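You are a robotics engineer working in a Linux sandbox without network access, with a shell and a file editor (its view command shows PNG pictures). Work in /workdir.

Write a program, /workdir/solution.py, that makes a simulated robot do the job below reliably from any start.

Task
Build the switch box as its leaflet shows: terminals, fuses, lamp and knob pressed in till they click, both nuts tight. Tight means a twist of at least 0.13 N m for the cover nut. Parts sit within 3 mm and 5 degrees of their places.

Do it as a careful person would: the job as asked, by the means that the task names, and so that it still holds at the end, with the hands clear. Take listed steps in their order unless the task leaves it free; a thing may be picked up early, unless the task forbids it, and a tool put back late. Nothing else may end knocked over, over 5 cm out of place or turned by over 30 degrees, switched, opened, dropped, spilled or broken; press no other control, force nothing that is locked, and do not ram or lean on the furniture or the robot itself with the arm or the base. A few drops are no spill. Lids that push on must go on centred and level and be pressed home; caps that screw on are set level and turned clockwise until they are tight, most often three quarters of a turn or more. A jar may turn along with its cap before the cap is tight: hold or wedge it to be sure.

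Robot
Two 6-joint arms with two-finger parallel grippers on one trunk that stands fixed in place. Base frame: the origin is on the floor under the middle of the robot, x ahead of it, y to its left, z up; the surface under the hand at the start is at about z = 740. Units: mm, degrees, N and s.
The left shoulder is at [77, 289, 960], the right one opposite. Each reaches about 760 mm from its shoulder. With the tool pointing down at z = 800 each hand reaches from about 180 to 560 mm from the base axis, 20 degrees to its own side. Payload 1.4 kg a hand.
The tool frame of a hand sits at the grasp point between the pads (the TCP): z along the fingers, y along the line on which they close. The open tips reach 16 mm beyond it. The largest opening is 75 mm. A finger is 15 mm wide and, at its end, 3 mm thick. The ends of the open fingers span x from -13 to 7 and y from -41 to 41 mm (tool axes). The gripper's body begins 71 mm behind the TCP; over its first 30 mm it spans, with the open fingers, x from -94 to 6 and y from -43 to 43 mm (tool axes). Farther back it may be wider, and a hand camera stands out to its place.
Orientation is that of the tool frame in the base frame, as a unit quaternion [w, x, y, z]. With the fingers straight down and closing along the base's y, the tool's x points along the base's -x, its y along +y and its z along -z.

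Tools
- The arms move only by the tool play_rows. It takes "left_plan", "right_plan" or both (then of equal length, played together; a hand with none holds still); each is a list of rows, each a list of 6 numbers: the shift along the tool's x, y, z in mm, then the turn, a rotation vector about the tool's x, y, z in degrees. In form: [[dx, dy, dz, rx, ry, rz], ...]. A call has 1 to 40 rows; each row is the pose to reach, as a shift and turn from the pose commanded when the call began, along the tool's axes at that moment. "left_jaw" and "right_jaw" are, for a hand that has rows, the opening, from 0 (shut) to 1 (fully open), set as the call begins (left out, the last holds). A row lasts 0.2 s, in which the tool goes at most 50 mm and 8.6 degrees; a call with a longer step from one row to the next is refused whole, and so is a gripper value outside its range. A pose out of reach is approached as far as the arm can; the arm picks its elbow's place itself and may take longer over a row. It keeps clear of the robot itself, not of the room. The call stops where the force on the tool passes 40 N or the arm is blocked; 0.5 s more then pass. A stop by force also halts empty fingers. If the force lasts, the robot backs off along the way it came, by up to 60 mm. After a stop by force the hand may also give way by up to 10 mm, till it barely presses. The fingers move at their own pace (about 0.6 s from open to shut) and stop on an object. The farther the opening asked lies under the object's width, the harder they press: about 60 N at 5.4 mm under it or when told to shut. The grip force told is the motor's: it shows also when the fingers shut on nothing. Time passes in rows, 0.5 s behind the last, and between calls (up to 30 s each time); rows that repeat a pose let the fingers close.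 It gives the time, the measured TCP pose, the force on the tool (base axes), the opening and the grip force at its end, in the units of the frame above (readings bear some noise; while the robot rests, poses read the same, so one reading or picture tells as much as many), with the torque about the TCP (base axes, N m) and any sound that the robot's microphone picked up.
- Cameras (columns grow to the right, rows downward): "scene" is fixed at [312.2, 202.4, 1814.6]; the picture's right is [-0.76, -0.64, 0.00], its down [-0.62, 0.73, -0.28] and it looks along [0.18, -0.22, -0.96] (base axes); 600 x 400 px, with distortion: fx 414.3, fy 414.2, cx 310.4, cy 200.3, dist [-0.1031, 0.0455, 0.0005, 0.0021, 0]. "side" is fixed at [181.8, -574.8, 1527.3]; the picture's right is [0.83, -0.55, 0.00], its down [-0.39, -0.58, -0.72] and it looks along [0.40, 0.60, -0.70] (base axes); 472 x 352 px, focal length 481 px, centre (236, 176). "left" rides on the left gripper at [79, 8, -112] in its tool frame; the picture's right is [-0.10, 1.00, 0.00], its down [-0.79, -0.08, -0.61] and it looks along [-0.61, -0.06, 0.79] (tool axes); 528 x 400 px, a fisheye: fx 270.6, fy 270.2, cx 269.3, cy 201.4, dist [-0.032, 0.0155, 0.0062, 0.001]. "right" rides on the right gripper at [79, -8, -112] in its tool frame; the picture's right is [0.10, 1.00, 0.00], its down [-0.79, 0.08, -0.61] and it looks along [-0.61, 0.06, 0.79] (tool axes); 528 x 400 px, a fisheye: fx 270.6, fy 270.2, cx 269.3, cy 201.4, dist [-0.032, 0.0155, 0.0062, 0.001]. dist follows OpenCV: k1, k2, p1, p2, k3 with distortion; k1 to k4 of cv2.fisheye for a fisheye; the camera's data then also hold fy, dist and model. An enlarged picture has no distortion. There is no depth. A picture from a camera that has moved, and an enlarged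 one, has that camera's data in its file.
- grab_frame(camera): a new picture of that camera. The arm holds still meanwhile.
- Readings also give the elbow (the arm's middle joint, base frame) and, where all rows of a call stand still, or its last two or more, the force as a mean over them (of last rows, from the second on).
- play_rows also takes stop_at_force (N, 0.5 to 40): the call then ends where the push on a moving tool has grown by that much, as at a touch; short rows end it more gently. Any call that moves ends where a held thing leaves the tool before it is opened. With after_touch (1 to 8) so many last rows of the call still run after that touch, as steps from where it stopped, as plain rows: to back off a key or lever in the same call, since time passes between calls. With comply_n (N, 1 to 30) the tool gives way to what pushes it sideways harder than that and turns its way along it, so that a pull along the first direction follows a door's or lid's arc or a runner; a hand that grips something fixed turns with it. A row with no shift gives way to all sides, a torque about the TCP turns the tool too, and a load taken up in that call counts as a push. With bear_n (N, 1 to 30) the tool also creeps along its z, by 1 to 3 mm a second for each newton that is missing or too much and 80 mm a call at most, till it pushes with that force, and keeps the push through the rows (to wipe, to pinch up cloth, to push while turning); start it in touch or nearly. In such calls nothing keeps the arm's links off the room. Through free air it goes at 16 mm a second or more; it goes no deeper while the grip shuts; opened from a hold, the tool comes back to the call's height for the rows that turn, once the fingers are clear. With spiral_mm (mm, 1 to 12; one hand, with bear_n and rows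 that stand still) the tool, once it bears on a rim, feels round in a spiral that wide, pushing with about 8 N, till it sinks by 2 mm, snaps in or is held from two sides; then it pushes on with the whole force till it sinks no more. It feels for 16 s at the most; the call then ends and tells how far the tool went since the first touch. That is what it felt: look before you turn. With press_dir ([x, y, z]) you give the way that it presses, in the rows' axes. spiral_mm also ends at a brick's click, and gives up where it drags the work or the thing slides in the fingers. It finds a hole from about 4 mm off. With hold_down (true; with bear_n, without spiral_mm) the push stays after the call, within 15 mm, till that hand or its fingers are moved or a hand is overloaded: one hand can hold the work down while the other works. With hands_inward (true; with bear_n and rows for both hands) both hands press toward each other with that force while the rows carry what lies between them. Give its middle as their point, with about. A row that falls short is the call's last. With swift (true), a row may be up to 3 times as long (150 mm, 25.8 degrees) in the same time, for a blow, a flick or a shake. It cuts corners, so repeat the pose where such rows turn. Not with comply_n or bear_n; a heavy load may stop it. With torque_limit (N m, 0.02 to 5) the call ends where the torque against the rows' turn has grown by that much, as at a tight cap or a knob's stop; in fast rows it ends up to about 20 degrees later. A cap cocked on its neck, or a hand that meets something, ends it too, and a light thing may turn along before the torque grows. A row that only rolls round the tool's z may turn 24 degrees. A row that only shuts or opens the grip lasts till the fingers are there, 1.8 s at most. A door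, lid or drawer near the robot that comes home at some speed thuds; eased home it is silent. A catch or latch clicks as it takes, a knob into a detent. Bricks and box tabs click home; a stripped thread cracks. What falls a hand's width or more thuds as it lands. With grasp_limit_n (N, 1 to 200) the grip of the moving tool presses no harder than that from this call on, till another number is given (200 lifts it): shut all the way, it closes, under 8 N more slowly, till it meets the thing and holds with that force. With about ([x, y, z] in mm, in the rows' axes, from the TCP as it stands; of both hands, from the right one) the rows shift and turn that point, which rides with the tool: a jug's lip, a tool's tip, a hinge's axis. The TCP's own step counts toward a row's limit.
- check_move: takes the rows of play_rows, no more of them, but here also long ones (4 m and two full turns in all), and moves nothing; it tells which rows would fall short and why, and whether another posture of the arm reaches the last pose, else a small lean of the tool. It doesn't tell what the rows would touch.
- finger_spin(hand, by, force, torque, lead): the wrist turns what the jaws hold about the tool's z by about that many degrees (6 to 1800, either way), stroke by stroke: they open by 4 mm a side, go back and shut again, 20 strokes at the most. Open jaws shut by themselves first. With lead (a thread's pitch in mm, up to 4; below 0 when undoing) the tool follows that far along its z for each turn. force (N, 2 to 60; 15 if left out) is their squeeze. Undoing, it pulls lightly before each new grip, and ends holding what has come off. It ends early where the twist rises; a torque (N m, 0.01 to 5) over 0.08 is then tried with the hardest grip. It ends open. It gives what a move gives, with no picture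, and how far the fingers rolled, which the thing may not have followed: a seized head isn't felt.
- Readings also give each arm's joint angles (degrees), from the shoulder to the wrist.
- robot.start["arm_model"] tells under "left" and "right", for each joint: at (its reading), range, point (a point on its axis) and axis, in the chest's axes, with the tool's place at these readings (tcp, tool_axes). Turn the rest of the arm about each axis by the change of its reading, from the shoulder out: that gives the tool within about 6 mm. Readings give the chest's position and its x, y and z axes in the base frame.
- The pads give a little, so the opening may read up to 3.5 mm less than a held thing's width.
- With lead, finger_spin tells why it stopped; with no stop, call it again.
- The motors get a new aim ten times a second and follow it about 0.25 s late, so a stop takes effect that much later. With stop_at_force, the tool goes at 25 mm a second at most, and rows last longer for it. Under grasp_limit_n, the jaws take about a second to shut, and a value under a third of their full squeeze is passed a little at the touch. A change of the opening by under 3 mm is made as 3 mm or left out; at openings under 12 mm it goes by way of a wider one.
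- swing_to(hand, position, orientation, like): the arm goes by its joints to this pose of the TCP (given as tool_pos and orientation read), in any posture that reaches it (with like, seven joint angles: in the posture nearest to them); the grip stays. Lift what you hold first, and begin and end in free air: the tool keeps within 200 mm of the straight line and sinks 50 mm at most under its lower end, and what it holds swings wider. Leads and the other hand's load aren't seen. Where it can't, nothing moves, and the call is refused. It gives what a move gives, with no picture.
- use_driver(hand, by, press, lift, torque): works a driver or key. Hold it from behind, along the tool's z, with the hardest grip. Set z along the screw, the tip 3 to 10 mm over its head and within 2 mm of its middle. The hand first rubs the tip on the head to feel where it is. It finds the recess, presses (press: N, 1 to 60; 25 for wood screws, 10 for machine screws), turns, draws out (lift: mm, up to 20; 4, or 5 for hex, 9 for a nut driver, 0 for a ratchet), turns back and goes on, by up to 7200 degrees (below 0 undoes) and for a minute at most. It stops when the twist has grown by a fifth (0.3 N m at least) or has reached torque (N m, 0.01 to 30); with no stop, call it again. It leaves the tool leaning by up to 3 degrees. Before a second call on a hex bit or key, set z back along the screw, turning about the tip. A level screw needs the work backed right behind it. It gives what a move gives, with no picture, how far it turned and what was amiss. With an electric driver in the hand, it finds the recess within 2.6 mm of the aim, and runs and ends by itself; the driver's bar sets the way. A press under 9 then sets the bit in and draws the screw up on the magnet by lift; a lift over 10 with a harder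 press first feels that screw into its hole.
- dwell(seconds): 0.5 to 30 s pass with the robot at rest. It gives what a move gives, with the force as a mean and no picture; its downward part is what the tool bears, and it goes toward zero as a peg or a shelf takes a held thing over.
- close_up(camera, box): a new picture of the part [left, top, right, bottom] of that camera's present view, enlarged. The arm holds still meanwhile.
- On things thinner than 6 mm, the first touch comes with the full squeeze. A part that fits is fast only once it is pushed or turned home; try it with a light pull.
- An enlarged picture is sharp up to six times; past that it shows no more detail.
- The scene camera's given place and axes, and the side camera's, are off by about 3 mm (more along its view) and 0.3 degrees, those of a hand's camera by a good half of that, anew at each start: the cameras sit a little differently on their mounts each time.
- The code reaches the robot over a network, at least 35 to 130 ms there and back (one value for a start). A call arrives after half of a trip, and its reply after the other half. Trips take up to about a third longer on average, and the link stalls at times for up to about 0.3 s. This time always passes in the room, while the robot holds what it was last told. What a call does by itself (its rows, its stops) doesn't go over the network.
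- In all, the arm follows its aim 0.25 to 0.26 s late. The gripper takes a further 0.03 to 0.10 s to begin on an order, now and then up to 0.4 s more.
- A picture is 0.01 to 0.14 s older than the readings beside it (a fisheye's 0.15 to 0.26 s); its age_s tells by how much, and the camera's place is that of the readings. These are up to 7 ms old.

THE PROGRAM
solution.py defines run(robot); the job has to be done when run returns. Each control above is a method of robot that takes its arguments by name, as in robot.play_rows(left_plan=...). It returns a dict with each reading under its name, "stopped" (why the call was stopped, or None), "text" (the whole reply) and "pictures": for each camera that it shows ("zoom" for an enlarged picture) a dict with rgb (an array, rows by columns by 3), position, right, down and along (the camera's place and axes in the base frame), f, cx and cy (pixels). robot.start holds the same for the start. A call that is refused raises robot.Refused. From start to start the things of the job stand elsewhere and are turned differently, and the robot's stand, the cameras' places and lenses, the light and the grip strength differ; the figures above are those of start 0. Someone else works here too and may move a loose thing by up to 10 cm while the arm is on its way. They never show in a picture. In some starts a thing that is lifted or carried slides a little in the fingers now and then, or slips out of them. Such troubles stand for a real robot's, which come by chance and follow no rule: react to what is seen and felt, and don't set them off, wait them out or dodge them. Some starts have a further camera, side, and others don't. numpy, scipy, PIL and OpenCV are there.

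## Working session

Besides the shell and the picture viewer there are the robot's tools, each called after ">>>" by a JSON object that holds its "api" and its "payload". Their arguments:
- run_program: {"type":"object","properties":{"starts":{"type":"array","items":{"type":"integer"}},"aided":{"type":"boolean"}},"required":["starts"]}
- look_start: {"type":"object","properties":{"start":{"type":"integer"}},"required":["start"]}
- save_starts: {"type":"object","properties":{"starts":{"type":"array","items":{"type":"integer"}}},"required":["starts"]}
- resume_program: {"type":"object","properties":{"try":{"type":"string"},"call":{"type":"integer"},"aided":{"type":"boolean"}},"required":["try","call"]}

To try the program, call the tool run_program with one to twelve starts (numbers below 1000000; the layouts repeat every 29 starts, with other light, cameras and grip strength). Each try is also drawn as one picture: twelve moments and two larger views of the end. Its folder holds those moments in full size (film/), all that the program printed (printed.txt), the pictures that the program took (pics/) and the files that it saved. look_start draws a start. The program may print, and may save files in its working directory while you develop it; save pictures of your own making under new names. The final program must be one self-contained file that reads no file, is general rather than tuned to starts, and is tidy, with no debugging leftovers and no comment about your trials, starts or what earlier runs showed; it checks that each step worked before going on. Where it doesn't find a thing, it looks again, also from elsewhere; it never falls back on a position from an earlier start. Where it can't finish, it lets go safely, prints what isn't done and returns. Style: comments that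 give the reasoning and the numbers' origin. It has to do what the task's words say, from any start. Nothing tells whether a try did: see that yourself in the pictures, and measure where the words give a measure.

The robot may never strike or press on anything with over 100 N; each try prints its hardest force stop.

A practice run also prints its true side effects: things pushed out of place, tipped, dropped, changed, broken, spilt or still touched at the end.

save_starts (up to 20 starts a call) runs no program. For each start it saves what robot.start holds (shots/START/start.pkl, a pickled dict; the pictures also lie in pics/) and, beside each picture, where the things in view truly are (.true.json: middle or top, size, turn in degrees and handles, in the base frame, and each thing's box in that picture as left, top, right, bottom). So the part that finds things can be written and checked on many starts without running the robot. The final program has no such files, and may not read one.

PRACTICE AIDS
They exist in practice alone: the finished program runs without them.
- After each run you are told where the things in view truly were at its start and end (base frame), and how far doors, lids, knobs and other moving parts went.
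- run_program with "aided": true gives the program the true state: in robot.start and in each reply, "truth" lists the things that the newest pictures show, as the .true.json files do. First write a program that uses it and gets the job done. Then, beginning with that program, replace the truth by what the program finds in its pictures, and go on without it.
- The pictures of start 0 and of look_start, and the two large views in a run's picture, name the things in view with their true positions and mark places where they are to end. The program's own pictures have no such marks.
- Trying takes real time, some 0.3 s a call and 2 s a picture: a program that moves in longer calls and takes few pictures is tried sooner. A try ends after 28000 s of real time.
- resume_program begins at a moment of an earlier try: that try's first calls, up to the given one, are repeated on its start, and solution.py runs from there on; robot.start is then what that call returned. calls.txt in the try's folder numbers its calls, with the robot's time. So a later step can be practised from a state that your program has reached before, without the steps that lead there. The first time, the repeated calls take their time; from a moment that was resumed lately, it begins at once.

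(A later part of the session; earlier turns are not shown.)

>>> {"api": "run_program", "payload": {"starts": [211,212,213,214,215,216,217,218,219,220]}}

```text
start 211: the program ran to its end; ended at 1332 s after 661 calls; force stops 0; side effects: none; picture: runs/049_start211/film.png
truly, at the start (base frame, mm): cable grommet middle [383.0, 231.0, 765.0], turned 41.0 degrees; cable grommet middle [634.0, 95.0, 765.0], turned -50.0 degrees; cover panel middle [606.0, 245.0, 776.0], turned -90.0 degrees; grey terminal middle [626.0, -233.0, 759.0], turned -145.0 degrees; blue terminal middle [511.0, -126.0, 759.0], turned -61.0 degrees; green terminal middle [328.0, -192.0, 747.0], turned -4.0 degrees; fuse carrier middle [373.0, -182.0, 761.0], turned -177.0 degrees; cover nut middle [451.0, 281.0, 759.0], turned 18.0 degrees; fuse carrier middle [556.0, -215.0, 768.0], turned -90.0 degrees; cover nut middle [417.0, -132.0, 759.0], turned -164.0 degrees; pilot lamp middle [556.0, -275.0, 768.0], turned 90.0 degrees; fluted knob middle [329.0, -138.0, 748.0], turned -111.0 degrees; switch box middle [521.0, 20.0, 781.0], turned -90.0 degrees; assembly board middle [521.0, 20.0, 752.0], turned -90.0 degrees
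truly, at the end (base frame, mm): cable grommet middle [489.0, -69.0, 781.0], turned 91.0 degrees; cable grommet middle [488.0, 111.0, 781.0], turned 91.0 degrees; cover panel middle [518.0, 21.0, 806.0], turned -90.0 degrees; grey terminal middle [534.0, 71.0, 771.0], turned 91.0 degrees; blue terminal middle [534.0, 54.0, 771.0], turned -90.0 degrees; green terminal middle [535.0, 37.0, 771.0], turned -90.0 degrees; fuse carrier middle [535.0, -25.0, 774.0], turned -89.0 degrees; cover nut middle [518.0, 97.0, 803.0], turned 31.0 degrees; fuse carrier middle [534.0, 5.0, 774.0], turned -89.0 degrees; cover nut middle [519.0, -55.0, 803.0], turned 138.0 degrees; pilot lamp middle [482.0, -20.0, 796.0], turned -22.0 degrees; fluted knob middle [482.0, 60.0, 804.0], turned -81.0 degrees; ear defenders middle [100.0, -850.0, 1001.0], turned 170.0 degrees; safety goggles middle [-100.0, -750.0, 997.0], turned -170.0 degrees; folded work shirt middle [490.0, 546.0, 769.0], turned -89.0 degrees; folded work shirt middle [507.0, 551.0, 749.0], turned -91.0 degrees
truly, parts that move: top tool cabinet drawer slides from 0 (shut) to 375 (open) mm: 0 at the start, 0 to 0 on the way, 0 at the end
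The switch box is built.

start 212: the program ran to its end; ended at 1379 s after 678 calls; force stops 0; side effects: none; picture: runs/049_start212/film.png
truly, at the start (base frame, mm): cable grommet middle [415.0, 149.0, 765.0], turned -90.0 degrees; cable grommet middle [406.0, -5.0, 765.0], turned -62.0 degrees; cover panel middle [606.0, 195.0, 776.0], turned -90.0 degrees; grey terminal middle [615.0, -374.0, 747.0], turned 91.0 degrees; blue terminal middle [370.0, -255.0, 759.0], turned -180.0 degrees; green terminal middle [434.0, -237.0, 759.0], turned -60.0 degrees; fuse carrier middle [331.0, -172.0, 749.0], turned 23.0 degrees; cover nut middle [474.0, 294.0, 759.0], turned -53.0 degrees; fuse carrier middle [551.0, -233.0, 761.0], turned -80.0 degrees; cover nut middle [371.0, -180.0, 759.0], turned 99.0 degrees; pilot lamp middle [556.0, -325.0, 768.0], turned 90.0 degrees; fluted knob middle [617.0, -223.0, 760.0], turned 87.0 degrees; switch box middle [521.0, -30.0, 781.0], turned -90.0 degrees; assembly board middle [521.0, -30.0, 752.0], turned -90.0 degrees
truly, at the end (base frame, mm): cable grommet middle [487.0, -121.0, 781.0], turned -92.0 degrees; cable grommet middle [492.0, 60.0, 781.0], turned -92.0 degrees; cover panel middle [519.0, -32.0, 806.0], turned -92.0 degrees; grey terminal middle [537.0, 18.0, 771.0], turned -92.0 degrees; blue terminal middle [537.0, 1.0, 771.0], turned -92.0 degrees; green terminal middle [536.0, -16.0, 771.0], turned -91.0 degrees; fuse carrier middle [533.0, -78.0, 774.0], turned -92.0 degrees; cover nut middle [522.0, 44.0, 803.0], turned -6.0 degrees; fuse carrier middle [534.0, -48.0, 774.0], turned -92.0 degrees; cover nut middle [517.0, -108.0, 803.0], turned 20.0 degrees; pilot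 lamp middle [481.0, -71.0, 796.0], turned 126.0 degrees; fluted knob middle [485.0, 10.0, 804.0], turned 56.0 degrees; folded work shirt middle [489.0, 496.0, 769.0], turned -89.0 degrees; ear defenders middle [100.0, -900.0, 1001.0], turned 170.0 degrees; folded work shirt middle [506.0, 501.0, 749.0], turned -91.0 degrees; safety goggles middle [-100.0, -800.0, 997.0], turned -170.0 degrees
grey terminal: the grey terminal had to be shoved into the open
The switch box is built.

start 213: the program ran to its end; ended at 1426 s after 691 calls; force stops 0; side effects: none; picture: runs/049_start213/film.png
truly, at the start (base frame, mm): cable grommet middle [422.0, 190.0, 765.0], turned -15.0 degrees; cable grommet middle [365.0, 220.0, 765.0], turned 14.0 degrees; cover panel middle [606.0, 345.0, 776.0], turned -90.0 degrees; grey terminal middle [654.0, -108.0, 759.0], turned 179.0 degrees; blue terminal middle [338.0, -103.0, 747.0], turned 40.0 degrees; green terminal middle [422.0, -113.0, 759.0], turned -105.0 degrees; fuse carrier middle [503.0, -104.0, 761.0], turned 155.0 degrees; cover nut middle [444.0, 465.0, 751.0], turned -1.0 degrees; fuse carrier middle [600.0, -89.0, 761.0], turned 91.0 degrees; cover nut middle [403.0, -21.0, 759.0], turned 104.0 degrees; pilot lamp middle [556.0, -175.0, 768.0], turned 90.0 degrees; fluted knob middle [459.0, -61.0, 760.0], turned 97.0 degrees; switch box middle [521.0, 120.0, 781.0], turned -90.0 degrees; assembly board middle [521.0, 120.0, 752.0], turned -90.0 degrees
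truly, at the end (base frame, mm): cable grommet middle [489.0, 211.0, 781.0], turned 91.0 degrees; cable grommet middle [492.0, 31.0, 781.0], turned 91.0 degrees; cover panel middle [521.0, 121.0, 806.0], turned -89.0 degrees; grey terminal middle [536.0, 171.0, 771.0], turned -89.0 degrees; blue terminal middle [537.0, 154.0, 771.0], turned -89.0 degrees; green terminal middle [537.0, 137.0, 771.0], turned -89.0 degrees; fuse carrier middle [537.0, 75.0, 774.0], turned -89.0 degrees; cover nut middle [522.0, 45.0, 803.0], turned -69.0 degrees; fuse carrier middle [537.0, 105.0, 774.0], turned -89.0 degrees; cover nut middle [520.0, 197.0, 803.0], turned 31.0 degrees; pilot lamp middle [486.0, 80.0, 796.0], turned 38.0 degrees; fluted knob middle [484.0, 160.0, 804.0], turned -7.0 degrees; ear defenders middle [100.0, -750.0, 1001.0], turned 170.0 degrees; safety goggles middle [-100.0, -650.0, 997.0], turned -170.0 degrees; top tool cabinet drawer middle [-100.0, -617.0, 872.0], slid to 0.0 (shut 0.0, open 375.0); second tool cabinet drawer middle [-100.0, -617.0, 779.0], slid to 0.0 (shut 0.0, open 375.0)
truly, parts that move: top tool cabinet drawer slides from 0 (shut) to 375 (open) mm: 0 at the start, 0 to 0 on the way, 0 at the end; second tool cabinet drawer slides from 0 (shut) to 375 (open) mm: 0 at the start, 0 to 0 on the way, 0 at the end
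The switch box is built.

start 214: the program ran to its end; ended at 1504 s after 797 calls; force stops 0; side effects: none; picture: runs/049_start214/film.png
truly, at the start (base frame, mm): cable grommet middle [345.0, 150.0, 753.0], turned 118.0 degrees; cable grommet middle [661.0, -8.0, 765.0], turned -64.0 degrees; cover panel middle [606.0, 345.0, 776.0], turned -90.0 degrees; grey terminal middle [485.0, -151.0, 759.0], turned 29.0 degrees; blue terminal middle [421.0, -120.0, 766.0], turned -90.0 degrees; green terminal middle [507.0, -25.0, 759.0], turned -178.0 degrees; fuse carrier middle [567.0, -88.0, 761.0], turned -82.0 degrees; cover nut middle [447.0, 395.0, 759.0], turned -27.0 degrees; fuse carrier middle [327.0, -57.0, 749.0], turned -67.0 degrees; cover nut middle [429.0, -63.0, 759.0], turned -45.0 degrees; pilot lamp middle [556.0, -175.0, 768.0], turned 90.0 degrees; fluted knob middle [362.0, -111.0, 760.0], turned -46.0 degrees; switch box middle [521.0, 120.0, 781.0], turned -90.0 degrees; assembly board middle [521.0, 120.0, 752.0], turned -90.0 degrees
truly, at the end (base frame, mm): cable grommet middle [491.0, 211.0, 781.0], turned 91.0 degrees; cable grommet middle [493.0, 30.0, 781.0], turned -89.0 degrees; cover panel middle [521.0, 120.0, 806.0], turned -89.0 degrees; grey terminal middle [537.0, 171.0, 771.0], turned 91.0 degrees; blue terminal middle [538.0, 154.0, 771.0], turned -89.0 degrees; green terminal middle [538.0, 137.0, 771.0], turned -89.0 degrees; fuse carrier middle [538.0, 105.0, 774.0], turned -89.0 degrees; cover nut middle [521.0, 197.0, 803.0], turned 49.0 degrees; fuse carrier middle [538.0, 75.0, 774.0], turned -89.0 degrees; cover nut middle [523.0, 45.0, 803.0], turned 21.0 degrees; pilot lamp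 middle [486.0, 80.0, 796.0], turned 39.0 degrees; fluted knob middle [486.0, 161.0, 804.0], turned 180.0 degrees; ear defenders middle [100.0, -750.0, 1001.0], turned 170.0 degrees; safety goggles middle [-100.0, -650.0, 997.0], turned -170.0 degrees; top tool cabinet drawer middle [-100.0, -617.0, 872.0], slid to 0.0 (shut 0.0, open 375.0); second tool cabinet drawer middle [-100.0, -617.0, 779.0], slid to 0.0 (shut 0.0, open 375.0)
truly, parts that move: top tool cabinet drawer slides from 0 (shut) to 375 (open) mm: 0 at the start, 0 to 0 on the way, 0 at the end; second tool cabinet drawer slides from 0 (shut) to 375 (open) mm: 0 at the start, 0 to 0 on the way, 0 at the end
cable grommet: the cable grommet does not go in
The switch box is built.

start 215: the program ran to its end; ended at 1473 s after 764 calls; force stops 0; side effects: none; picture: runs/049_start215/film.png
truly, at the start (base frame, mm): cable grommet middle [634.0, -111.0, 765.0], turned 175.0 degrees; cable grommet middle [344.0, -28.0, 758.0], turned -91.0 degrees; cover panel middle [606.0, 145.0, 776.0], turned -90.0 degrees; grey terminal middle [611.0, -376.0, 759.0], turned 9.0 degrees; blue terminal middle [498.0, -232.0, 759.0], turned 37.0 degrees; green terminal middle [422.0, -228.0, 759.0], turned 179.0 degrees; fuse carrier middle [556.0, -255.0, 768.0], turned -90.0 degrees; cover nut middle [487.0, 184.0, 759.0], turned 156.0 degrees; fuse carrier middle [556.0, -315.0, 768.0], turned -90.0 degrees; cover nut middle [439.0, -281.0, 759.0], turned -163.0 degrees; pilot lamp middle [556.0, -375.0, 768.0], turned 90.0 degrees; fluted knob middle [351.0, -277.0, 754.0], turned -164.0 degrees; switch box middle [521.0, -80.0, 781.0], turned -90.0 degrees; assembly board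 middle [521.0, -80.0, 752.0], turned -90.0 degrees
truly, at the end (base frame, mm): cable grommet middle [491.0, -168.0, 781.0], turned 90.0 degrees; cable grommet middle [491.0, 12.0, 781.0], turned 90.0 degrees; cover panel middle [521.0, -77.0, 806.0], turned -90.0 degrees; grey terminal middle [537.0, -28.0, 771.0], turned -90.0 degrees; blue terminal middle [537.0, -45.0, 771.0], turned -89.0 degrees; green terminal middle [537.0, -62.0, 771.0], turned -90.0 degrees; fuse carrier middle [536.0, -94.0, 774.0], turned -90.0 degrees; cover nut middle [521.0, -2.0, 803.0], turned 119.0 degrees; fuse carrier middle [536.0, -124.0, 774.0], turned -90.0 degrees; cover nut middle [521.0, -154.0, 803.0], turned 127.0 degrees; pilot lamp middle [485.0, -117.0, 796.0], turned 119.0 degrees; fluted knob middle [485.0, -38.0, 804.0], turned 1.0 degrees; folded work shirt middle [489.0, 446.0, 769.0], turned -89.0 degrees; folded work shirt middle [506.0, 451.0, 749.0], turned -91.0 degrees
The switch box is built.

start 216: the program ran to its end; ended at 1478 s after 747 calls; force stops 0; side effects: none; picture: runs/049_start216/film.png
truly, at the start (base frame, mm): cable grommet middle [512.0, 200.0, 765.0], turned -105.0 degrees; cable grommet middle [393.0, 314.0, 765.0], turned -81.0 degrees; cover panel middle [606.0, 295.0, 776.0], turned -90.0 degrees; grey terminal middle [626.0, -273.0, 754.0], turned -92.0 degrees; blue terminal middle [326.0, -131.0, 747.0], turned -39.0 degrees; green terminal middle [419.0, -77.0, 759.0], turned -52.0 degrees; fuse carrier middle [541.0, -134.0, 761.0], turned 86.0 degrees; cover nut middle [456.0, 341.0, 759.0], turned -177.0 degrees; fuse carrier middle [510.0, -85.0, 761.0], turned -163.0 degrees; cover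 nut middle [371.0, -121.0, 759.0], turned -6.0 degrees; pilot lamp middle [556.0, -225.0, 768.0], turned 90.0 degrees; fluted knob middle [606.0, -92.0, 760.0], turned 101.0 degrees; switch box middle [521.0, 70.0, 781.0], turned -90.0 degrees; assembly board middle [521.0, 70.0, 752.0], turned -90.0 degrees
truly, at the end (base frame, mm): cable grommet middle [490.0, 163.0, 781.0], turned -90.0 degrees; cable grommet middle [490.0, -18.0, 781.0], turned -90.0 degrees; cover panel middle [520.0, 72.0, 806.0], turned -90.0 degrees; grey terminal middle [536.0, 122.0, 771.0], turned 90.0 degrees; blue terminal middle [536.0, 105.0, 771.0], turned -90.0 degrees; green terminal middle [536.0, 88.0, 771.0], turned 90.0 degrees; fuse carrier middle [536.0, 26.0, 774.0], turned -90.0 degrees; cover nut middle [520.0, 148.0, 803.0], turned -111.0 degrees; fuse carrier middle [536.0, 56.0, 774.0], turned -90.0 degrees; cover nut middle [520.0, -4.0, 803.0], turned -47.0 degrees; pilot lamp middle [484.0, 32.0, 796.0], turned 113.0 degrees; fluted knob middle [484.0, 112.0, 804.0], turned 86.0 degrees; ear defenders middle [100.0, -800.0, 1001.0], turned 170.0 degrees; safety goggles middle [-100.0, -700.0, 997.0], turned -170.0 degrees; top tool cabinet drawer middle [-100.0, -667.0, 872.0], slid to 0.0 (shut 0.0, open 375.0); folded work shirt middle [489.0, 596.0, 769.0], turned -89.0 degrees
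truly, parts that move: top tool cabinet drawer slides from 0 (shut) to 375 (open) mm: 0 at the start, 0 to 0 on the way, 0 at the end
blue terminal: the blue terminal is not where it was
grey terminal: the grey terminal had to be shoved into the open
The switch box is built.

start 217: the program ran to its end; ended at 1340 s after 694 calls; force stops 0; side effects: none; picture: runs/049_start217/film.png
truly, at the start (base frame, mm): cable grommet middle [503.0, 244.0, 765.0], turned -134.0 degrees; cable grommet middle [628.0, 103.0, 765.0], turned 74.0 degrees; cover panel middle [606.0, 345.0, 776.0], turned -90.0 degrees; grey terminal middle [356.0, -196.0, 757.0], turned -180.0 degrees; blue terminal middle [409.0, -110.0, 759.0], turned -42.0 degrees; green terminal middle [335.0, -20.0, 747.0], turned 24.0 degrees; fuse carrier middle [556.0, -55.0, 768.0], turned -90.0 degrees; cover nut middle [462.0, 432.0, 759.0], turned 172.0 degrees; fuse carrier middle [619.0, -115.0, 761.0], turned 162.0 degrees; cover nut middle [436.0, -38.0, 759.0], turned 100.0 degrees; pilot lamp middle [556.0, -175.0, 768.0], turned 90.0 degrees; fluted knob middle [461.0, -86.0, 760.0], turned 12.0 degrees; switch box middle [521.0, 120.0, 781.0], turned -90.0 degrees; assembly board middle [521.0, 120.0, 752.0], turned -90.0 degrees
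truly, at the end (base frame, mm): cable grommet middle [491.0, 210.0, 781.0], turned -89.0 degrees; cable grommet middle [494.0, 30.0, 781.0], turned 91.0 degrees; cover panel middle [522.0, 120.0, 806.0], turned -89.0 degrees; grey terminal middle [538.0, 171.0, 771.0], turned -89.0 degrees; blue terminal middle [538.0, 154.0, 771.0], turned 91.0 degrees; green terminal middle [538.0, 137.0, 771.0], turned -89.0 degrees; fuse carrier middle [539.0, 105.0, 774.0], turned -89.0 degrees; cover nut middle [521.0, 196.0, 803.0], turned -125.0 degrees; fuse carrier middle [540.0, 75.0, 774.0], turned -89.0 degrees; cover nut middle [524.0, 44.0, 803.0], turned 38.0 degrees; pilot lamp middle [487.0, 80.0, 796.0], turned 54.0 degrees; fluted knob middle [486.0, 160.0, 804.0], turned 163.0 degrees; ear defenders middle [100.0, -750.0, 1001.0], turned 170.0 degrees; safety goggles middle [-100.0, -650.0, 997.0], turned -170.0 degrees; top tool cabinet drawer middle [-100.0, -617.0, 872.0], slid to 0.0 (shut 0.0, open 375.0); second tool cabinet drawer middle [-100.0, -617.0, 779.0], slid to 0.0 (shut 0.0, open 375.0)
truly, parts that move: top tool cabinet drawer slides from 0 (shut) to 375 (open) mm: 0 at the start, 0 to 0 on the way, 0 at the end; second tool cabinet drawer slides from 0 (shut) to 375 (open) mm: 0 at the start, 0 to 0 on the way, 0 at the end
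cable grommet: the cable grommet is not where it was
The switch box is built.

start 218: the program ran to its end; ended at 1375 s after 667 calls; force stops 0; side effects: none; picture: runs/049_start218/film.png
truly, at the start (base frame, mm): cable grommet middle [382.0, 218.0, 765.0], turned 14.0 degrees; cable grommet middle [410.0, -60.0, 765.0], turned -151.0 degrees; cover panel middle [606.0, 245.0, 776.0], turned -90.0 degrees; grey terminal middle [356.0, -254.0, 757.0], turned -180.0 degrees; blue terminal middle [375.0, -197.0, 759.0], turned 69.0 degrees; green terminal middle [345.0, -129.0, 754.0], turned -180.0 degrees; fuse carrier middle [604.0, -134.0, 761.0], turned 88.0 degrees; cover nut middle [448.0, 295.0, 759.0], turned 179.0 degrees; fuse carrier middle [556.0, -215.0, 768.0], turned -90.0 degrees; cover nut middle [325.0, -214.0, 747.0], turned -152.0 degrees; pilot lamp middle [556.0, -275.0, 768.0], turned 90.0 degrees; fluted knob middle [489.0, -200.0, 760.0], turned -165.0 degrees; switch box middle [521.0, 20.0, 781.0], turned -90.0 degrees; assembly board middle [521.0, 20.0, 752.0], turned -90.0 degrees
truly, at the end (base frame, mm): cable grommet middle [490.0, 110.0, 781.0], turned 91.0 degrees; cable grommet middle [492.0, -71.0, 781.0], turned 91.0 degrees; cover panel middle [520.0, 20.0, 806.0], turned -90.0 degrees; grey terminal middle [536.0, 70.0, 771.0], turned 90.0 degrees; blue terminal middle [536.0, 53.0, 771.0], turned 90.0 degrees; green terminal middle [537.0, 36.0, 771.0], turned 90.0 degrees; fuse carrier middle [537.0, 4.0, 774.0], turned -89.0 degrees; cover nut middle [520.0, 96.0, 803.0], turned 99.0 degrees; fuse carrier middle [537.0, -26.0, 774.0], turned -89.0 degrees; cover nut middle [522.0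, -56.0, 803.0], turned 163.0 degrees; pilot lamp middle [485.0, -21.0, 796.0], turned 121.0 degrees; fluted knob middle [484.0, 60.0, 804.0], turned 119.0 degrees; ear defenders middle [100.0, -850.0, 1001.0], turned 170.0 degrees; safety goggles middle [-100.0, -750.0, 997.0], turned -170.0 degrees; folded work shirt middle [489.0, 546.0, 769.0], turned -89.0 degrees; top tool cabinet drawer middle [-100.0, -717.0, 872.0], slid to 0.0 (shut 0.0, open 375.0)
truly, parts that move: top tool cabinet drawer slides from 0 (shut) to 375 (open) mm: 0 at the start, 0 to 0 on the way, 0 at the end
grey terminal: the fingers do not get the grey terminal
cable grommet: stopped in row 5 (left hand): the held thing left the tool; the commanded pose is now the measured one
The switch box is built.

start 219: the program ran to its end; ended at 1914 s after 1026 calls; force stops 0; side effects: none; picture: runs/049_start219/film.png
truly, at the start (base frame, mm): cable grommet middle [390.0, 130.0, 765.0], turned -11.0 degrees; cable grommet middle [345.0, 182.0, 758.0], turned 82.0 degrees; cover panel middle [606.0, 345.0, 776.0], turned -90.0 degrees; grey terminal middle [649.0, -218.0, 756.0], turned -90.0 degrees; blue terminal middle [346.0, -66.0, 754.0], turned -180.0 degrees; green terminal middle [407.0, -31.0, 759.0], turned -147.0 degrees; fuse carrier middle [607.0, -43.0, 761.0], turned 59.0 degrees; cover nut middle [420.0, 389.0, 759.0], turned 87.0 degrees; fuse carrier middle [556.0, -115.0, 768.0], turned -90.0 degrees; cover nut middle [491.0, -115.0, 759.0], turned 90.0 degrees; pilot lamp middle [556.0, -175.0, 768.0], turned 90.0 degrees; fluted knob middle [492.0, -31.0, 760.0], turned 173.0 degrees; switch box middle [521.0, 120.0, 781.0], turned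 -90.0 degrees; assembly board middle [521.0, 120.0, 752.0], turned -90.0 degrees
truly, at the end (base frame, mm): cable grommet middle [491.0, 211.0, 781.0], turned 91.0 degrees; cable grommet middle [493.0, 30.0, 781.0], turned -89.0 degrees; cover panel middle [522.0, 121.0, 806.0], turned -89.0 degrees; grey terminal middle [538.0, 171.0, 771.0], turned -89.0 degrees; blue terminal middle [538.0, 154.0, 771.0], turned 91.0 degrees; green terminal middle [538.0, 137.0, 771.0], turned 91.0 degrees; fuse carrier middle [538.0, 105.0, 775.0], turned -89.0 degrees; cover nut middle [521.0, 197.0, 803.0], turned 119.0 degrees; fuse carrier middle [539.0, 75.0, 774.0], turned -89.0 degrees; cover nut middle [524.0, 45.0, 803.0], turned 69.0 degrees; pilot lamp middle [487.0, 80.0, 796.0], turned 68.0 degrees; fluted knob middle [486.0, 160.0, 804.0], turned -65.0 degrees; ear defenders middle [100.0, -750.0, 1001.0], turned 170.0 degrees; safety goggles middle [-100.0, -650.0, 997.0], turned -170.0 degrees; top tool cabinet drawer middle [-100.0, -617.0, 872.0], slid to 0.0 (shut 0.0, open 375.0); second tool cabinet drawer middle [-100.0, -617.0, 779.0], slid to 0.0 (shut 0.0, open 375.0)
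truly, parts that move: top tool cabinet drawer slides from 0 (shut) to 375 (open) mm: 0 at the start, 0 to 0 on the way, 0 at the end; second tool cabinet drawer slides from 0 (shut) to 375 (open) mm: 0 at the start, 0 to 0 on the way, 0 at the end
blue terminal: the blue terminal is not where it was
grey terminal: the grey terminal had to be shoved into the open
cable grommet: the fingers meet something at the cable grommet
cable grommet: the cable grommet does not go in
cable grommet: the cable grommet does not go in
The switch box is built.

start 220: the program ran to its end; ended at 1557 s after 768 calls; force stops 0; side effects: none; picture: runs/049_start220/film.png
truly, at the start (base frame, mm): cable grommet middle [393.0, 173.0, 765.0], turned -46.0 degrees; cable grommet middle [612.0, 123.0, 765.0], turned 115.0 degrees; cover panel middle [606.0, 245.0, 776.0], turned -90.0 degrees; grey terminal middle [627.0, -273.0, 759.0], turned -139.0 degrees; blue terminal middle [591.0, -129.0, 759.0], turned 60.0 degrees; green terminal middle [360.0, -155.0, 759.0], turned -170.0 degrees; fuse carrier middle [327.0, -227.0, 749.0], turned -141.0 degrees; cover nut middle [424.0, 379.0, 747.0], turned -71.0 degrees; fuse carrier middle [480.0, -147.0, 761.0], turned 157.0 degrees; cover nut middle [410.0, -159.0, 759.0], turned -123.0 degrees; pilot lamp middle [556.0, -275.0, 768.0], turned 90.0 degrees; fluted knob middle [538.0, -122.0, 760.0], turned 164.0 degrees; switch box middle [521.0, 20.0, 781.0], turned -90.0 degrees; assembly board middle [521.0, 20.0, 752.0], turned -90.0 degrees
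truly, at the end (base frame, mm): cable grommet middle [491.0, 111.0, 781.0], turned -90.0 degrees; cable grommet middle [490.0, -69.0, 781.0], turned 90.0 degrees; cover panel middle [521.0, 21.0, 806.0], turned -91.0 degrees; grey terminal middle [537.0, 71.0, 771.0], turned 89.0 degrees; blue terminal middle [537.0, 54.0, 771.0], turned 90.0 degrees; green terminal middle [537.0, 37.0, 771.0], turned 90.0 degrees; fuse carrier middle [536.0, -25.0, 774.0], turned -90.0 degrees; cover nut middle [520.0, -55.0, 803.0], turned -142.0 degrees; fuse carrier middle [536.0, 5.0, 774.0], turned -90.0 degrees; cover nut middle [521.0, 97.0, 803.0], turned -144.0 degrees; pilot lamp middle [484.0, -18.0, 796.0], turned -98.0 degrees; fluted knob middle [485.0, 61.0, 804.0], turned 103.0 degrees; ear defenders middle [100.0, -850.0, 1001.0], turned 170.0 degrees; safety goggles middle [-100.0, -750.0, 997.0], turned -170.0 degrees; folded work shirt middle [490.0, 546.0, 769.0], turned -89.0 degrees; top tool cabinet drawer middle [-100.0, -717.0, 872.0], slid to 0.0 (shut 0.0, open 375.0)
truly, parts that move: top tool cabinet drawer slides from 0 (shut) to 375 (open) mm: 0 at the start, 0 to 0 on the way, 0 at the end
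cover nut: the cover nut is not where it was
The switch box is built.
```

```bash
cd /workdir; cmp solution.py good/v2.py && echo same
```

```text
same
```

>>> {"api": "run_program", "payload": {"starts": [221,222,223,224,225,226,227,228,229]}}

```text
start 221: the program ran to its end; ended at 1386 s after 692 calls; force stops 0; side effects: none; picture: runs/050_start221/film.png
truly, at the start (base frame, mm): cable grommet middle [466.0, 232.0, 765.0], turned 90.0 degrees; cable grommet middle [401.0, 62.0, 765.0], turned 119.0 degrees; cover panel middle [606.0, 345.0, 776.0], turned -90.0 degrees; grey terminal middle [638.0, -206.0, 759.0], turned -97.0 degrees; blue terminal middle [341.0, -43.0, 747.0], turned 163.0 degrees; green terminal middle [353.0, -118.0, 756.0], turned 180.0 degrees; fuse carrier middle [605.0, -104.0, 761.0], turned -66.0 degrees; cover nut middle [391.0, 408.0, 759.0], turned 151.0 degrees; fuse carrier middle [422.0, -74.0, 761.0], turned -9.0 degrees; cover nut middle [491.0, -115.0, 759.0], turned 90.0 degrees; pilot lamp middle [556.0, -175.0, 768.0], turned 90.0 degrees; fluted knob middle [488.0, -50.0, 760.0], turned 90.0 degrees; switch box middle [521.0, 120.0, 781.0], turned -90.0 degrees; assembly board middle [521.0, 120.0, 752.0], turned -90.0 degrees
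truly, at the end (base frame, mm): cable grommet middle [490.0, 210.0, 781.0], turned 91.0 degrees; cable grommet middle [494.0, 30.0, 781.0], turned 91.0 degrees; cover panel middle [521.0, 119.0, 806.0], turned -89.0 degrees; grey terminal middle [537.0, 170.0, 771.0], turned -89.0 degrees; blue terminal middle [538.0, 153.0, 771.0], turned -89.0 degrees; green terminal middle [538.0, 136.0, 771.0], turned -89.0 degrees; fuse carrier middle [539.0, 74.0, 774.0], turned -89.0 degrees; cover nut middle [521.0, 196.0, 803.0], turned 173.0 degrees; fuse carrier middle [538.0, 104.0, 774.0], turned -89.0 degrees; cover nut middle [524.0, 44.0, 803.0], turned 69.0 degrees; pilot lamp middle [486.0, 78.0, 796.0], turned 24.0 degrees; fluted knob middle [485.0, 159.0, 804.0], turned 91.0 degrees; ear defenders middle [100.0, -750.0, 1001.0], turned 170.0 degrees; safety goggles middle [-100.0, -650.0, 997.0], turned -170.0 degrees; top tool cabinet drawer middle [-100.0, -617.0, 872.0], slid to 0.0 (shut 0.0, open 375.0); second tool cabinet drawer middle [-100.0, -617.0, 779.0], slid to 0.0 (shut 0.0, open 375.0)
truly, parts that move: top tool cabinet drawer slides from 0 (shut) to 375 (open) mm: 0 at the start, 0 to 0 on the way, 0 at the end; second tool cabinet drawer slides from 0 (shut) to 375 (open) mm: 0 at the start, 0 to 0 on the way, 0 at the end
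blue terminal: the fingers meet something at the blue terminal
The switch box is built.

start 222: the program ran to its end; ended at 1382 s after 704 calls; force stops 0; side effects: none; picture: runs/050_start222/film.png
truly, at the start (base frame, mm): cable grommet middle [465.0, 306.0, 765.0], turned 140.0 degrees; cable grommet middle [423.0, 7.0, 765.0], turned 14.0 degrees; cover panel middle [606.0, 295.0, 776.0], turned -90.0 degrees; grey terminal middle [602.0, -231.0, 759.0], turned 109.0 degrees; blue terminal middle [506.0, -172.0, 759.0], turned 24.0 degrees; green terminal middle [605.0, -82.0, 759.0], turned -16.0 degrees; fuse carrier middle [404.0, -161.0, 761.0], turned 165.0 degrees; cover nut middle [399.0, 337.0, 759.0], turned -19.0 degrees; fuse carrier middle [340.0, -166.0, 755.0], turned -180.0 degrees; cover nut middle [427.0, -102.0, 759.0], turned -84.0 degrees; pilot lamp middle [556.0, -225.0, 768.0], turned 90.0 degrees; fluted knob middle [488.0, -100.0, 760.0], turned 90.0 degrees; switch box middle [521.0, 70.0, 781.0], turned -90.0 degrees; assembly board middle [521.0, 70.0, 752.0], turned -90.0 degrees
truly, at the end (base frame, mm): cable grommet middle [489.0, 163.0, 781.0], turned 91.0 degrees; cable grommet middle [491.0, -17.0, 781.0], turned -89.0 degrees; cover panel middle [521.0, 74.0, 806.0], turned -89.0 degrees; grey terminal middle [536.0, 123.0, 771.0], turned 90.0 degrees; blue terminal middle [536.0, 106.0, 771.0], turned -90.0 degrees; green terminal middle [536.0, 89.0, 771.0], turned 91.0 degrees; fuse carrier middle [536.0, 57.0, 774.0], turned -89.0 degrees; cover nut middle [519.0, 149.0, 803.0], turned -5.0 degrees; fuse carrier middle [536.0, 27.0, 774.0], turned -89.0 degrees; cover nut middle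 [521.0, -3.0, 803.0], turned -119.0 degrees; pilot lamp middle [485.0, 34.0, 796.0], turned 171.0 degrees; fluted knob middle [484.0, 113.0, 804.0], turned 166.0 degrees; ear defenders middle [100.0, -800.0, 1001.0], turned 170.0 degrees; safety goggles middle [-100.0, -700.0, 997.0], turned -170.0 degrees; top tool cabinet drawer middle [-100.0, -667.0, 872.0], slid to 0.0 (shut 0.0, open 375.0); folded work shirt middle [489.0, 596.0, 769.0], turned -89.0 degrees
truly, parts that move: top tool cabinet drawer slides from 0 (shut) to 375 (open) mm: 0 at the start, 0 to 0 on the way, 0 at the end
The switch box is built.

start 223: the program ran to its end; ended at 1328 s after 657 calls; force stops 0; side effects: none; picture: runs/050_start223/film.png
truly, at the start (base frame, mm): cable grommet middle [519.0, 230.0, 765.0], turned -59.0 degrees; cable grommet middle [458.0, 160.0, 765.0], turned -61.0 degrees; cover panel middle [606.0, 245.0, 776.0], turned -90.0 degrees; grey terminal middle [639.0, -298.0, 759.0], turned -25.0 degrees; blue terminal middle [481.0, -150.0, 759.0], turned 86.0 degrees; green terminal middle [345.0, -127.0, 754.0], turned 180.0 degrees; fuse carrier middle [345.0, -175.0, 756.0], turned 180.0 degrees; cover nut middle [404.0, 325.0, 759.0], turned -67.0 degrees; fuse carrier middle [477.0, -219.0, 761.0], turned 132.0 degrees; cover nut middle [557.0, -181.0, 759.0], turned -3.0 degrees; pilot lamp middle [556.0, -275.0, 768.0], turned 90.0 degrees; fluted knob middle [593.0, -133.0, 760.0], turned 92.0 degrees; switch box middle [521.0, 20.0, 781.0], turned -90.0 degrees; assembly board middle [521.0, 20.0, 752.0], turned -90.0 degrees
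truly, at the end (base frame, mm): cable grommet middle [490.0, -69.0, 781.0], turned -90.0 degrees; cable grommet middle [488.0, 111.0, 781.0], turned -89.0 degrees; cover panel middle [518.0, 22.0, 806.0], turned -90.0 degrees; grey terminal middle [535.0, 71.0, 771.0], turned 89.0 degrees; blue terminal middle [535.0, 54.0, 771.0], turned 90.0 degrees; green terminal middle [535.0, 37.0, 771.0], turned 90.0 degrees; fuse carrier middle [535.0, -25.0, 774.0], turned -90.0 degrees; cover nut middle [519.0, 97.0, 803.0], turned 153.0 degrees; fuse carrier middle [535.0, 5.0, 775.0], turned -90.0 degrees; cover nut middle [520.0, -55.0, 803.0], turned -71.0 degrees; pilot lamp middle [483.0, -18.0, 796.0], turned 120.0 degrees; fluted knob middle [483.0, 61.0, 804.0], turned 107.0 degrees; ear defenders middle [100.0, -850.0, 1001.0], turned 170.0 degrees; safety goggles middle [-100.0, -750.0, 997.0], turned -170.0 degrees; folded work shirt middle [490.0, 546.0, 769.0], turned -89.0 degrees; top tool cabinet drawer middle [-100.0, -717.0, 872.0], slid to 0.0 (shut 0.0, open 375.0)
truly, parts that move: top tool cabinet drawer slides from 0 (shut) to 375 (open) mm: 0 at the start, 0 to 0 on the way, 0 at the end
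The switch box is built.

start 224: the program ran to its end; ended at 1308 s after 645 calls; force stops 0; side effects: none; picture: runs/050_start224/film.png
truly, at the start (base frame, mm): cable grommet middle [665.0, 57.0, 765.0], turned 166.0 degrees; cable grommet middle [393.0, 119.0, 765.0], turned 66.0 degrees; cover panel middle [606.0, 295.0, 776.0], turned -90.0 degrees; grey terminal middle [348.0, -215.0, 755.0], turned -180.0 degrees; blue terminal middle [617.0, -170.0, 759.0], turned 178.0 degrees; green terminal middle [378.0, -109.0, 759.0], turned 73.0 degrees; fuse carrier middle [534.0, -75.0, 761.0], turned -66.0 degrees; cover nut middle [396.0, 373.0, 759.0], turned -57.0 degrees; fuse carrier middle [536.0, -164.0, 768.0], turned 84.0 degrees; cover nut middle [432.0, -103.0, 759.0], turned 155.0 degrees; pilot lamp middle [556.0, -225.0, 768.0], turned 90.0 degrees; fluted knob middle [480.0, -110.0, 760.0], turned -133.0 degrees; switch box middle [521.0, 70.0, 781.0], turned -90.0 degrees; assembly board middle [521.0, 70.0, 752.0], turned -90.0 degrees
truly, at the end (base frame, mm): cable grommet middle [495.0, -21.0, 781.0], turned 92.0 degrees; cable grommet middle [490.0, 159.0, 781.0], turned 92.0 degrees; cover panel middle [522.0, 69.0, 806.0], turned -89.0 degrees; grey terminal middle [537.0, 120.0, 771.0], turned -89.0 degrees; blue terminal middle [538.0, 103.0, 771.0], turned -88.0 degrees; green terminal middle [538.0, 86.0, 771.0], turned -88.0 degrees; fuse carrier middle [539.0, 54.0, 774.0], turned -88.0 degrees; cover nut middle [521.0, 146.0, 803.0], turned 10.0 degrees; fuse carrier middle [539.0, 24.0, 774.0], turned 92.0 degrees; cover nut middle [525.0, -6.0, 803.0], turned 62.0 degrees; pilot lamp middle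 [487.0, 28.0, 796.0], turned 40.0 degrees; fluted knob middle [486.0, 109.0, 804.0], turned -147.0 degrees; ear defenders middle [100.0, -800.0, 1001.0], turned 170.0 degrees; safety goggles middle [-100.0, -700.0, 997.0], turned -170.0 degrees; top tool cabinet drawer middle [-100.0, -667.0, 872.0], slid to 0.0 (shut 0.0, open 375.0); folded work shirt middle [490.0, 596.0, 769.0], turned -89.0 degrees
truly, parts that move: top tool cabinet drawer slides from 0 (shut) to 375 (open) mm: 0 at the start, 0 to 0 on the way, 0 at the end
The switch box is built.

start 225: the program ran to its end; ended at 1216 s after 617 calls; force stops 0; side effects: none; picture: runs/050_start225/film.png
truly, at the start (base frame, mm): cable grommet middle [644.0, 187.0, 765.0], turned 96.0 degrees; cable grommet middle [406.0, 354.0, 765.0], turned -129.0 degrees; cover panel middle [606.0, 345.0, 776.0], turned -90.0 degrees; grey terminal middle [625.0, -175.0, 759.0], turned 162.0 degrees; blue terminal middle [346.0, -33.0, 754.0], turned -180.0 degrees; green terminal middle [366.0, -112.0, 759.0], turned 176.0 degrees; fuse carrier middle [431.0, -37.0, 761.0], turned 150.0 degrees; cover nut middle [433.0, 449.0, 759.0], turned -122.0 degrees; fuse carrier middle [556.0, -115.0, 768.0], turned -90.0 degrees; cover nut middle [425.0, -101.0, 759.0], turned 138.0 degrees; pilot lamp middle [556.0, -175.0, 768.0], turned 90.0 degrees; fluted knob middle [486.0, -106.0, 760.0], turned -134.0 degrees; switch box middle [521.0, 120.0, 781.0], turned -90.0 degrees; assembly board middle [521.0, 120.0, 752.0], turned -90.0 degrees
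truly, at the end (base frame, mm): cable grommet middle [490.0, 207.0, 781.0], turned 91.0 degrees; cable grommet middle [494.0, 28.0, 781.0], turned -88.0 degrees; cover panel middle [522.0, 118.0, 806.0], turned -89.0 degrees; grey terminal middle [537.0, 169.0, 771.0], turned -89.0 degrees; blue terminal middle [537.0, 152.0, 771.0], turned 92.0 degrees; green terminal middle [538.0, 135.0, 771.0], turned -89.0 degrees; fuse carrier middle [538.0, 103.0, 774.0], turned -89.0 degrees; cover nut middle [520.0, 194.0, 803.0], turned 92.0 degrees; fuse carrier middle [539.0, 73.0, 774.0], turned -89.0 degrees; cover nut middle [524.0, 43.0, 803.0], turned 102.0 degrees; pilot lamp middle [487.0, 77.0, 796.0], turned 61.0 degrees; fluted knob middle [485.0, 158.0, 804.0], turned 167.0 degrees; ear defenders middle [100.0, -750.0, 1001.0], turned 170.0 degrees; safety goggles middle [-100.0, -650.0, 997.0], turned -170.0 degrees; top tool cabinet drawer middle [-100.0, -617.0, 872.0], slid to 0.0 (shut 0.0, open 375.0); second tool cabinet drawer middle [-100.0, -617.0, 779.0], slid to 0.0 (shut 0.0, open 375.0)
truly, parts that move: top tool cabinet drawer slides from 0 (shut) to 375 (open) mm: 0 at the start, 0 to 0 on the way, 0 at the end; second tool cabinet drawer slides from 0 (shut) to 375 (open) mm: 0 at the start, 0 to 0 on the way, 0 at the end
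The switch box is built.

start 226: the program ran to its end; ended at 1278 s after 642 calls; force stops 0; side effects: none; picture: runs/050_start226/film.png
truly, at the start (base frame, mm): cable grommet middle [399.0, 201.0, 765.0], turned -52.0 degrees; cable grommet middle [439.0, 301.0, 765.0], turned -79.0 degrees; cover panel middle [606.0, 345.0, 776.0], turned -90.0 degrees; grey terminal middle [606.0, -206.0, 759.0], turned -45.0 degrees; blue terminal middle [402.0, -68.0, 759.0], turned -120.0 degrees; green terminal middle [494.0, -23.0, 759.0], turned 160.0 degrees; fuse carrier middle [601.0, -58.0, 761.0], turned -68.0 degrees; cover nut middle [467.0, 413.0, 759.0], turned -21.0 degrees; fuse carrier middle [556.0, -115.0, 768.0], turned -90.0 degrees; cover nut middle [334.0, -88.0, 747.0], turned -25.0 degrees; pilot lamp middle [556.0, -175.0, 768.0], turned 90.0 degrees; fluted knob middle [480.0, -116.0, 760.0], turned 15.0 degrees; switch box middle [521.0, 120.0, 781.0], turned -90.0 degrees; assembly board middle [521.0, 120.0, 752.0], turned -90.0 degrees
truly, at the end (base frame, mm): cable grommet middle [490.0, 211.0, 781.0], turned -89.0 degrees; cable grommet middle [493.0, 30.0, 781.0], turned -89.0 degrees; cover panel middle [521.0, 121.0, 806.0], turned -89.0 degrees; grey terminal middle [537.0, 171.0, 771.0], turned -89.0 degrees; blue terminal middle [537.0, 154.0, 771.0], turned -89.0 degrees; green terminal middle [538.0, 137.0, 771.0], turned -89.0 degrees; fuse carrier middle [537.0, 105.0, 774.0], turned -89.0 degrees; cover nut middle [521.0, 196.0, 803.0], turned 51.0 degrees; fuse carrier middle [539.0, 75.0, 774.0], turned -89.0 degrees; cover nut middle [523.0, 44.0, 803.0], turned 84.0 degrees; pilot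 lamp middle [486.0, 80.0, 796.0], turned 54.0 degrees; fluted knob middle [485.0, 160.0, 804.0], turned 106.0 degrees; ear defenders middle [100.0, -750.0, 1001.0], turned 170.0 degrees; safety goggles middle [-100.0, -650.0, 997.0], turned -170.0 degrees; top tool cabinet drawer middle [-100.0, -617.0, 872.0], slid to 0.0 (shut 0.0, open 375.0); second tool cabinet drawer middle [-100.0, -617.0, 779.0], slid to 0.0 (shut 0.0, open 375.0)
truly, parts that move: top tool cabinet drawer slides from 0 (shut) to 375 (open) mm: 0 at the start, 0 to 0 on the way, 0 at the end; second tool cabinet drawer slides from 0 (shut) to 375 (open) mm: 0 at the start, 0 to 0 on the way, 0 at the end
The switch box is built.

start 227: the program ran to its end; ended at 1455 s after 720 calls; force stops 0; side effects: none; picture: runs/050_start227/film.png
truly, at the start (base frame, mm): cable grommet middle [397.0, 162.0, 765.0], turned -127.0 degrees; cable grommet middle [371.0, -40.0, 765.0], turned 118.0 degrees; cover panel middle [606.0, 195.0, 776.0], turned -90.0 degrees; grey terminal middle [622.0, -301.0, 759.0], turned 133.0 degrees; blue terminal middle [331.0, -180.0, 747.0], turned 136.0 degrees; green terminal middle [511.0, -192.0, 759.0], turned 99.0 degrees; fuse carrier middle [622.0, -220.0, 761.0], turned 70.0 degrees; cover nut middle [438.0, 292.0, 759.0], turned 176.0 degrees; fuse carrier middle [443.0, -226.0, 761.0], turned 91.0 degrees; cover nut middle [322.0, -260.0, 747.0], turned 72.0 degrees; pilot lamp middle [556.0, -325.0, 768.0], turned 90.0 degrees; fluted knob middle [451.0, -177.0, 760.0], turned -180.0 degrees; switch box middle [521.0, -30.0, 781.0], turned -90.0 degrees; assembly board middle [521.0, -30.0, 752.0], turned -90.0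 degrees
truly, at the end (base frame, mm): cable grommet middle [491.0, 60.0, 781.0], turned -91.0 degrees; cable grommet middle [488.0, -120.0, 781.0], turned 90.0 degrees; cover panel middle [519.0, -31.0, 806.0], turned -91.0 degrees; grey terminal middle [536.0, 19.0, 771.0], turned 89.0 degrees; blue terminal middle [536.0, 2.0, 771.0], turned -91.0 degrees; green terminal middle [536.0, -15.0, 771.0], turned -91.0 degrees; fuse carrier middle [535.0, -47.0, 775.0], turned -91.0 degrees; cover nut middle [521.0, 45.0, 803.0], turned 150.0 degrees; fuse carrier middle [535.0, -77.0, 774.0], turned -91.0 degrees; cover nut middle [519.0, -107.0, 803.0], turned -66.0 degrees; pilot lamp middle [483.0, -70.0, 796.0], turned -98.0 degrees; fluted knob middle [484.0, 10.0, 804.0], turned 45.0 degrees; folded work shirt middle [490.0, 496.0, 769.0], turned -89.0 degrees; ear defenders middle [100.0, -900.0, 1001.0], turned 170.0 degrees; folded work shirt middle [507.0, 501.0, 749.0], turned -91.0 degrees; safety goggles middle [-100.0, -800.0, 997.0], turned -170.0 degrees
grey terminal: stopped in row 8 (right hand): the held thing left the tool; the commanded pose is now the measured one
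The switch box is built.

start 228: the program ran to its end; ended at 1438 s after 707 calls; force stops 0; side effects: none; picture: runs/050_start228/film.png
truly, at the start (base frame, mm): cable grommet middle [385.0, -129.0, 765.0], turned 142.0 degrees; cable grommet middle [615.0, 20.0, 765.0], turned 78.0 degrees; cover panel middle [606.0, 145.0, 776.0], turned -90.0 degrees; grey terminal middle [637.0, -356.0, 759.0], turned -47.0 degrees; blue terminal middle [541.0, -223.0, 759.0], turned -93.0 degrees; green terminal middle [396.0, -254.0, 759.0], turned 12.0 degrees; fuse carrier middle [478.0, -253.0, 761.0], turned 128.0 degrees; cover nut middle [423.0, 186.0, 759.0], turned 55.0 degrees; fuse carrier middle [619.0, -238.0, 761.0], turned 154.0 degrees; cover nut middle [491.0, -315.0, 759.0], turned 90.0 degrees; pilot lamp middle [556.0, -375.0, 768.0], turned 90.0 degrees; fluted knob middle [345.0, -289.0, 748.0], turned 81.0 degrees; switch box middle [521.0, -80.0, 781.0], turned -90.0 degrees; assembly board middle [521.0, -80.0, 752.0], turned -90.0 degrees
truly, at the end (base frame, mm): cable grommet middle [489.0, -168.0, 781.0], turned 89.0 degrees; cable grommet middle [492.0, 12.0, 781.0], turned 89.0 degrees; cover panel middle [521.0, -78.0, 806.0], turned -91.0 degrees; grey terminal middle [537.0, -29.0, 771.0], turned -91.0 degrees; blue terminal middle [537.0, -46.0, 771.0], turned -91.0 degrees; green terminal middle [537.0, -63.0, 771.0], turned -91.0 degrees; fuse carrier middle [535.0, -125.0, 774.0], turned -91.0 degrees; cover nut middle [522.0, -2.0, 803.0], turned 66.0 degrees; fuse carrier middle [536.0, -95.0, 774.0], turned -91.0 degrees; cover nut middle [519.0, -154.0, 803.0], turned -14.0 degrees; pilot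 lamp middle [484.0, -118.0, 796.0], turned -100.0 degrees; fluted knob middle [485.0, -38.0, 804.0], turned 3.0 degrees; folded work shirt middle [490.0, 446.0, 769.0], turned -89.0 degrees; folded work shirt middle [507.0, 451.0, 749.0], turned -91.0 degrees
The switch box is built.

start 229: the program ran to its end; ended at 1250 s after 631 calls; force stops 0; side effects: none; picture: runs/050_start229/film.png
truly, at the start (base frame, mm): cable grommet middle [408.0, 33.0, 765.0], turned -151.0 degrees; cable grommet middle [408.0, 327.0, 765.0], turned -94.0 degrees; cover panel middle [606.0, 345.0, 776.0], turned -90.0 degrees; grey terminal middle [650.0, -88.0, 759.0], turned 62.0 degrees; blue terminal middle [421.0, -120.0, 766.0], turned -90.0 degrees; green terminal middle [436.0, -62.0, 759.0], turned -21.0 degrees; fuse carrier middle [333.0, -92.0, 754.0], turned -173.0 degrees; cover nut middle [487.0, 437.0, 759.0], turned -170.0 degrees; fuse carrier middle [537.0, -86.0, 761.0], turned 97.0 degrees; cover nut middle [592.0, -62.0, 759.0], turned 174.0 degrees; pilot lamp middle [556.0, -175.0, 768.0], turned 90.0 degrees; fluted knob middle [322.0, -24.0, 748.0], turned -104.0 degrees; switch box middle [521.0, 120.0, 781.0], turned -90.0 degrees; assembly board middle [521.0, 120.0, 752.0], turned -90.0 degrees
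truly, at the end (base frame, mm): cable grommet middle [500.0, 31.0, 781.0], turned -87.0 degrees; cable grommet middle [492.0, 212.0, 781.0], turned -87.0 degrees; cover panel middle [525.0, 123.0, 806.0], turned -88.0 degrees; grey terminal middle [539.0, 173.0, 771.0], turned 93.0 degrees; blue terminal middle [540.0, 156.0, 771.0], turned -88.0 degrees; green terminal middle [541.0, 139.0, 771.0], turned 92.0 degrees; fuse carrier middle [543.0, 77.0, 774.0], turned 93.0 degrees; cover nut middle [522.0, 198.0, 803.0], turned -101.0 degrees; fuse carrier middle [542.0, 107.0, 774.0], turned -87.0 degrees; cover nut middle [529.0, 47.0, 803.0], turned 159.0 degrees; pilot lamp middle [491.0, 82.0, 796.0], turned 40.0 degrees; fluted knob middle [488.0, 161.0, 804.0], turned -102.0 degrees; ear defenders middle [100.0, -750.0, 1001.0], turned 170.0 degrees; safety goggles middle [-100.0, -650.0, 997.0], turned -170.0 degrees; top tool cabinet drawer middle [-100.0, -617.0, 872.0], slid to 0.0 (shut 0.0, open 375.0); second tool cabinet drawer middle [-100.0, -617.0, 779.0], slid to 0.0 (shut 0.0, open 375.0)
truly, parts that move: top tool cabinet drawer slides from 0 (shut) to 375 (open) mm: 0 at the start, 0 to 0 on the way, 0 at the end; second tool cabinet drawer slides from 0 (shut) to 375 (open) mm: 0 at the start, 0 to 0 on the way, 0 at the end
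The switch box is built.
```

```bash
cd /workdir; head -5 runs/050_start227/calls.txt; grep -n -i "left the\|stopp" runs/050_start227/calls.txt runs/049_start218/calls.txt | head; grep -l "held thing left" runs/*/printed.txt runs/*/trace.txt
```

```text
1 1.9 s swing_to
2 3.4 s swing_to
3 3.5 s grab_frame
4 3.6 s close_up
5 3.7 s close_up
runs/027_start38/printed.txt
runs/035_start68/printed.txt
runs/037_start53/printed.txt
runs/047_start145/printed.txt
runs/047_start146/printed.txt
runs/047_start148/printed.txt
runs/047_start150/printed.txt
runs/049_start218/printed.txt
runs/050_start227/printed.txt
runs/027_start38/trace.txt
runs/035_start68/trace.txt
runs/037_start53/trace.txt
runs/047_start145/trace.txt
runs/047_start146/trace.txt
runs/047_start148/trace.txt
runs/047_start150/trace.txt
```

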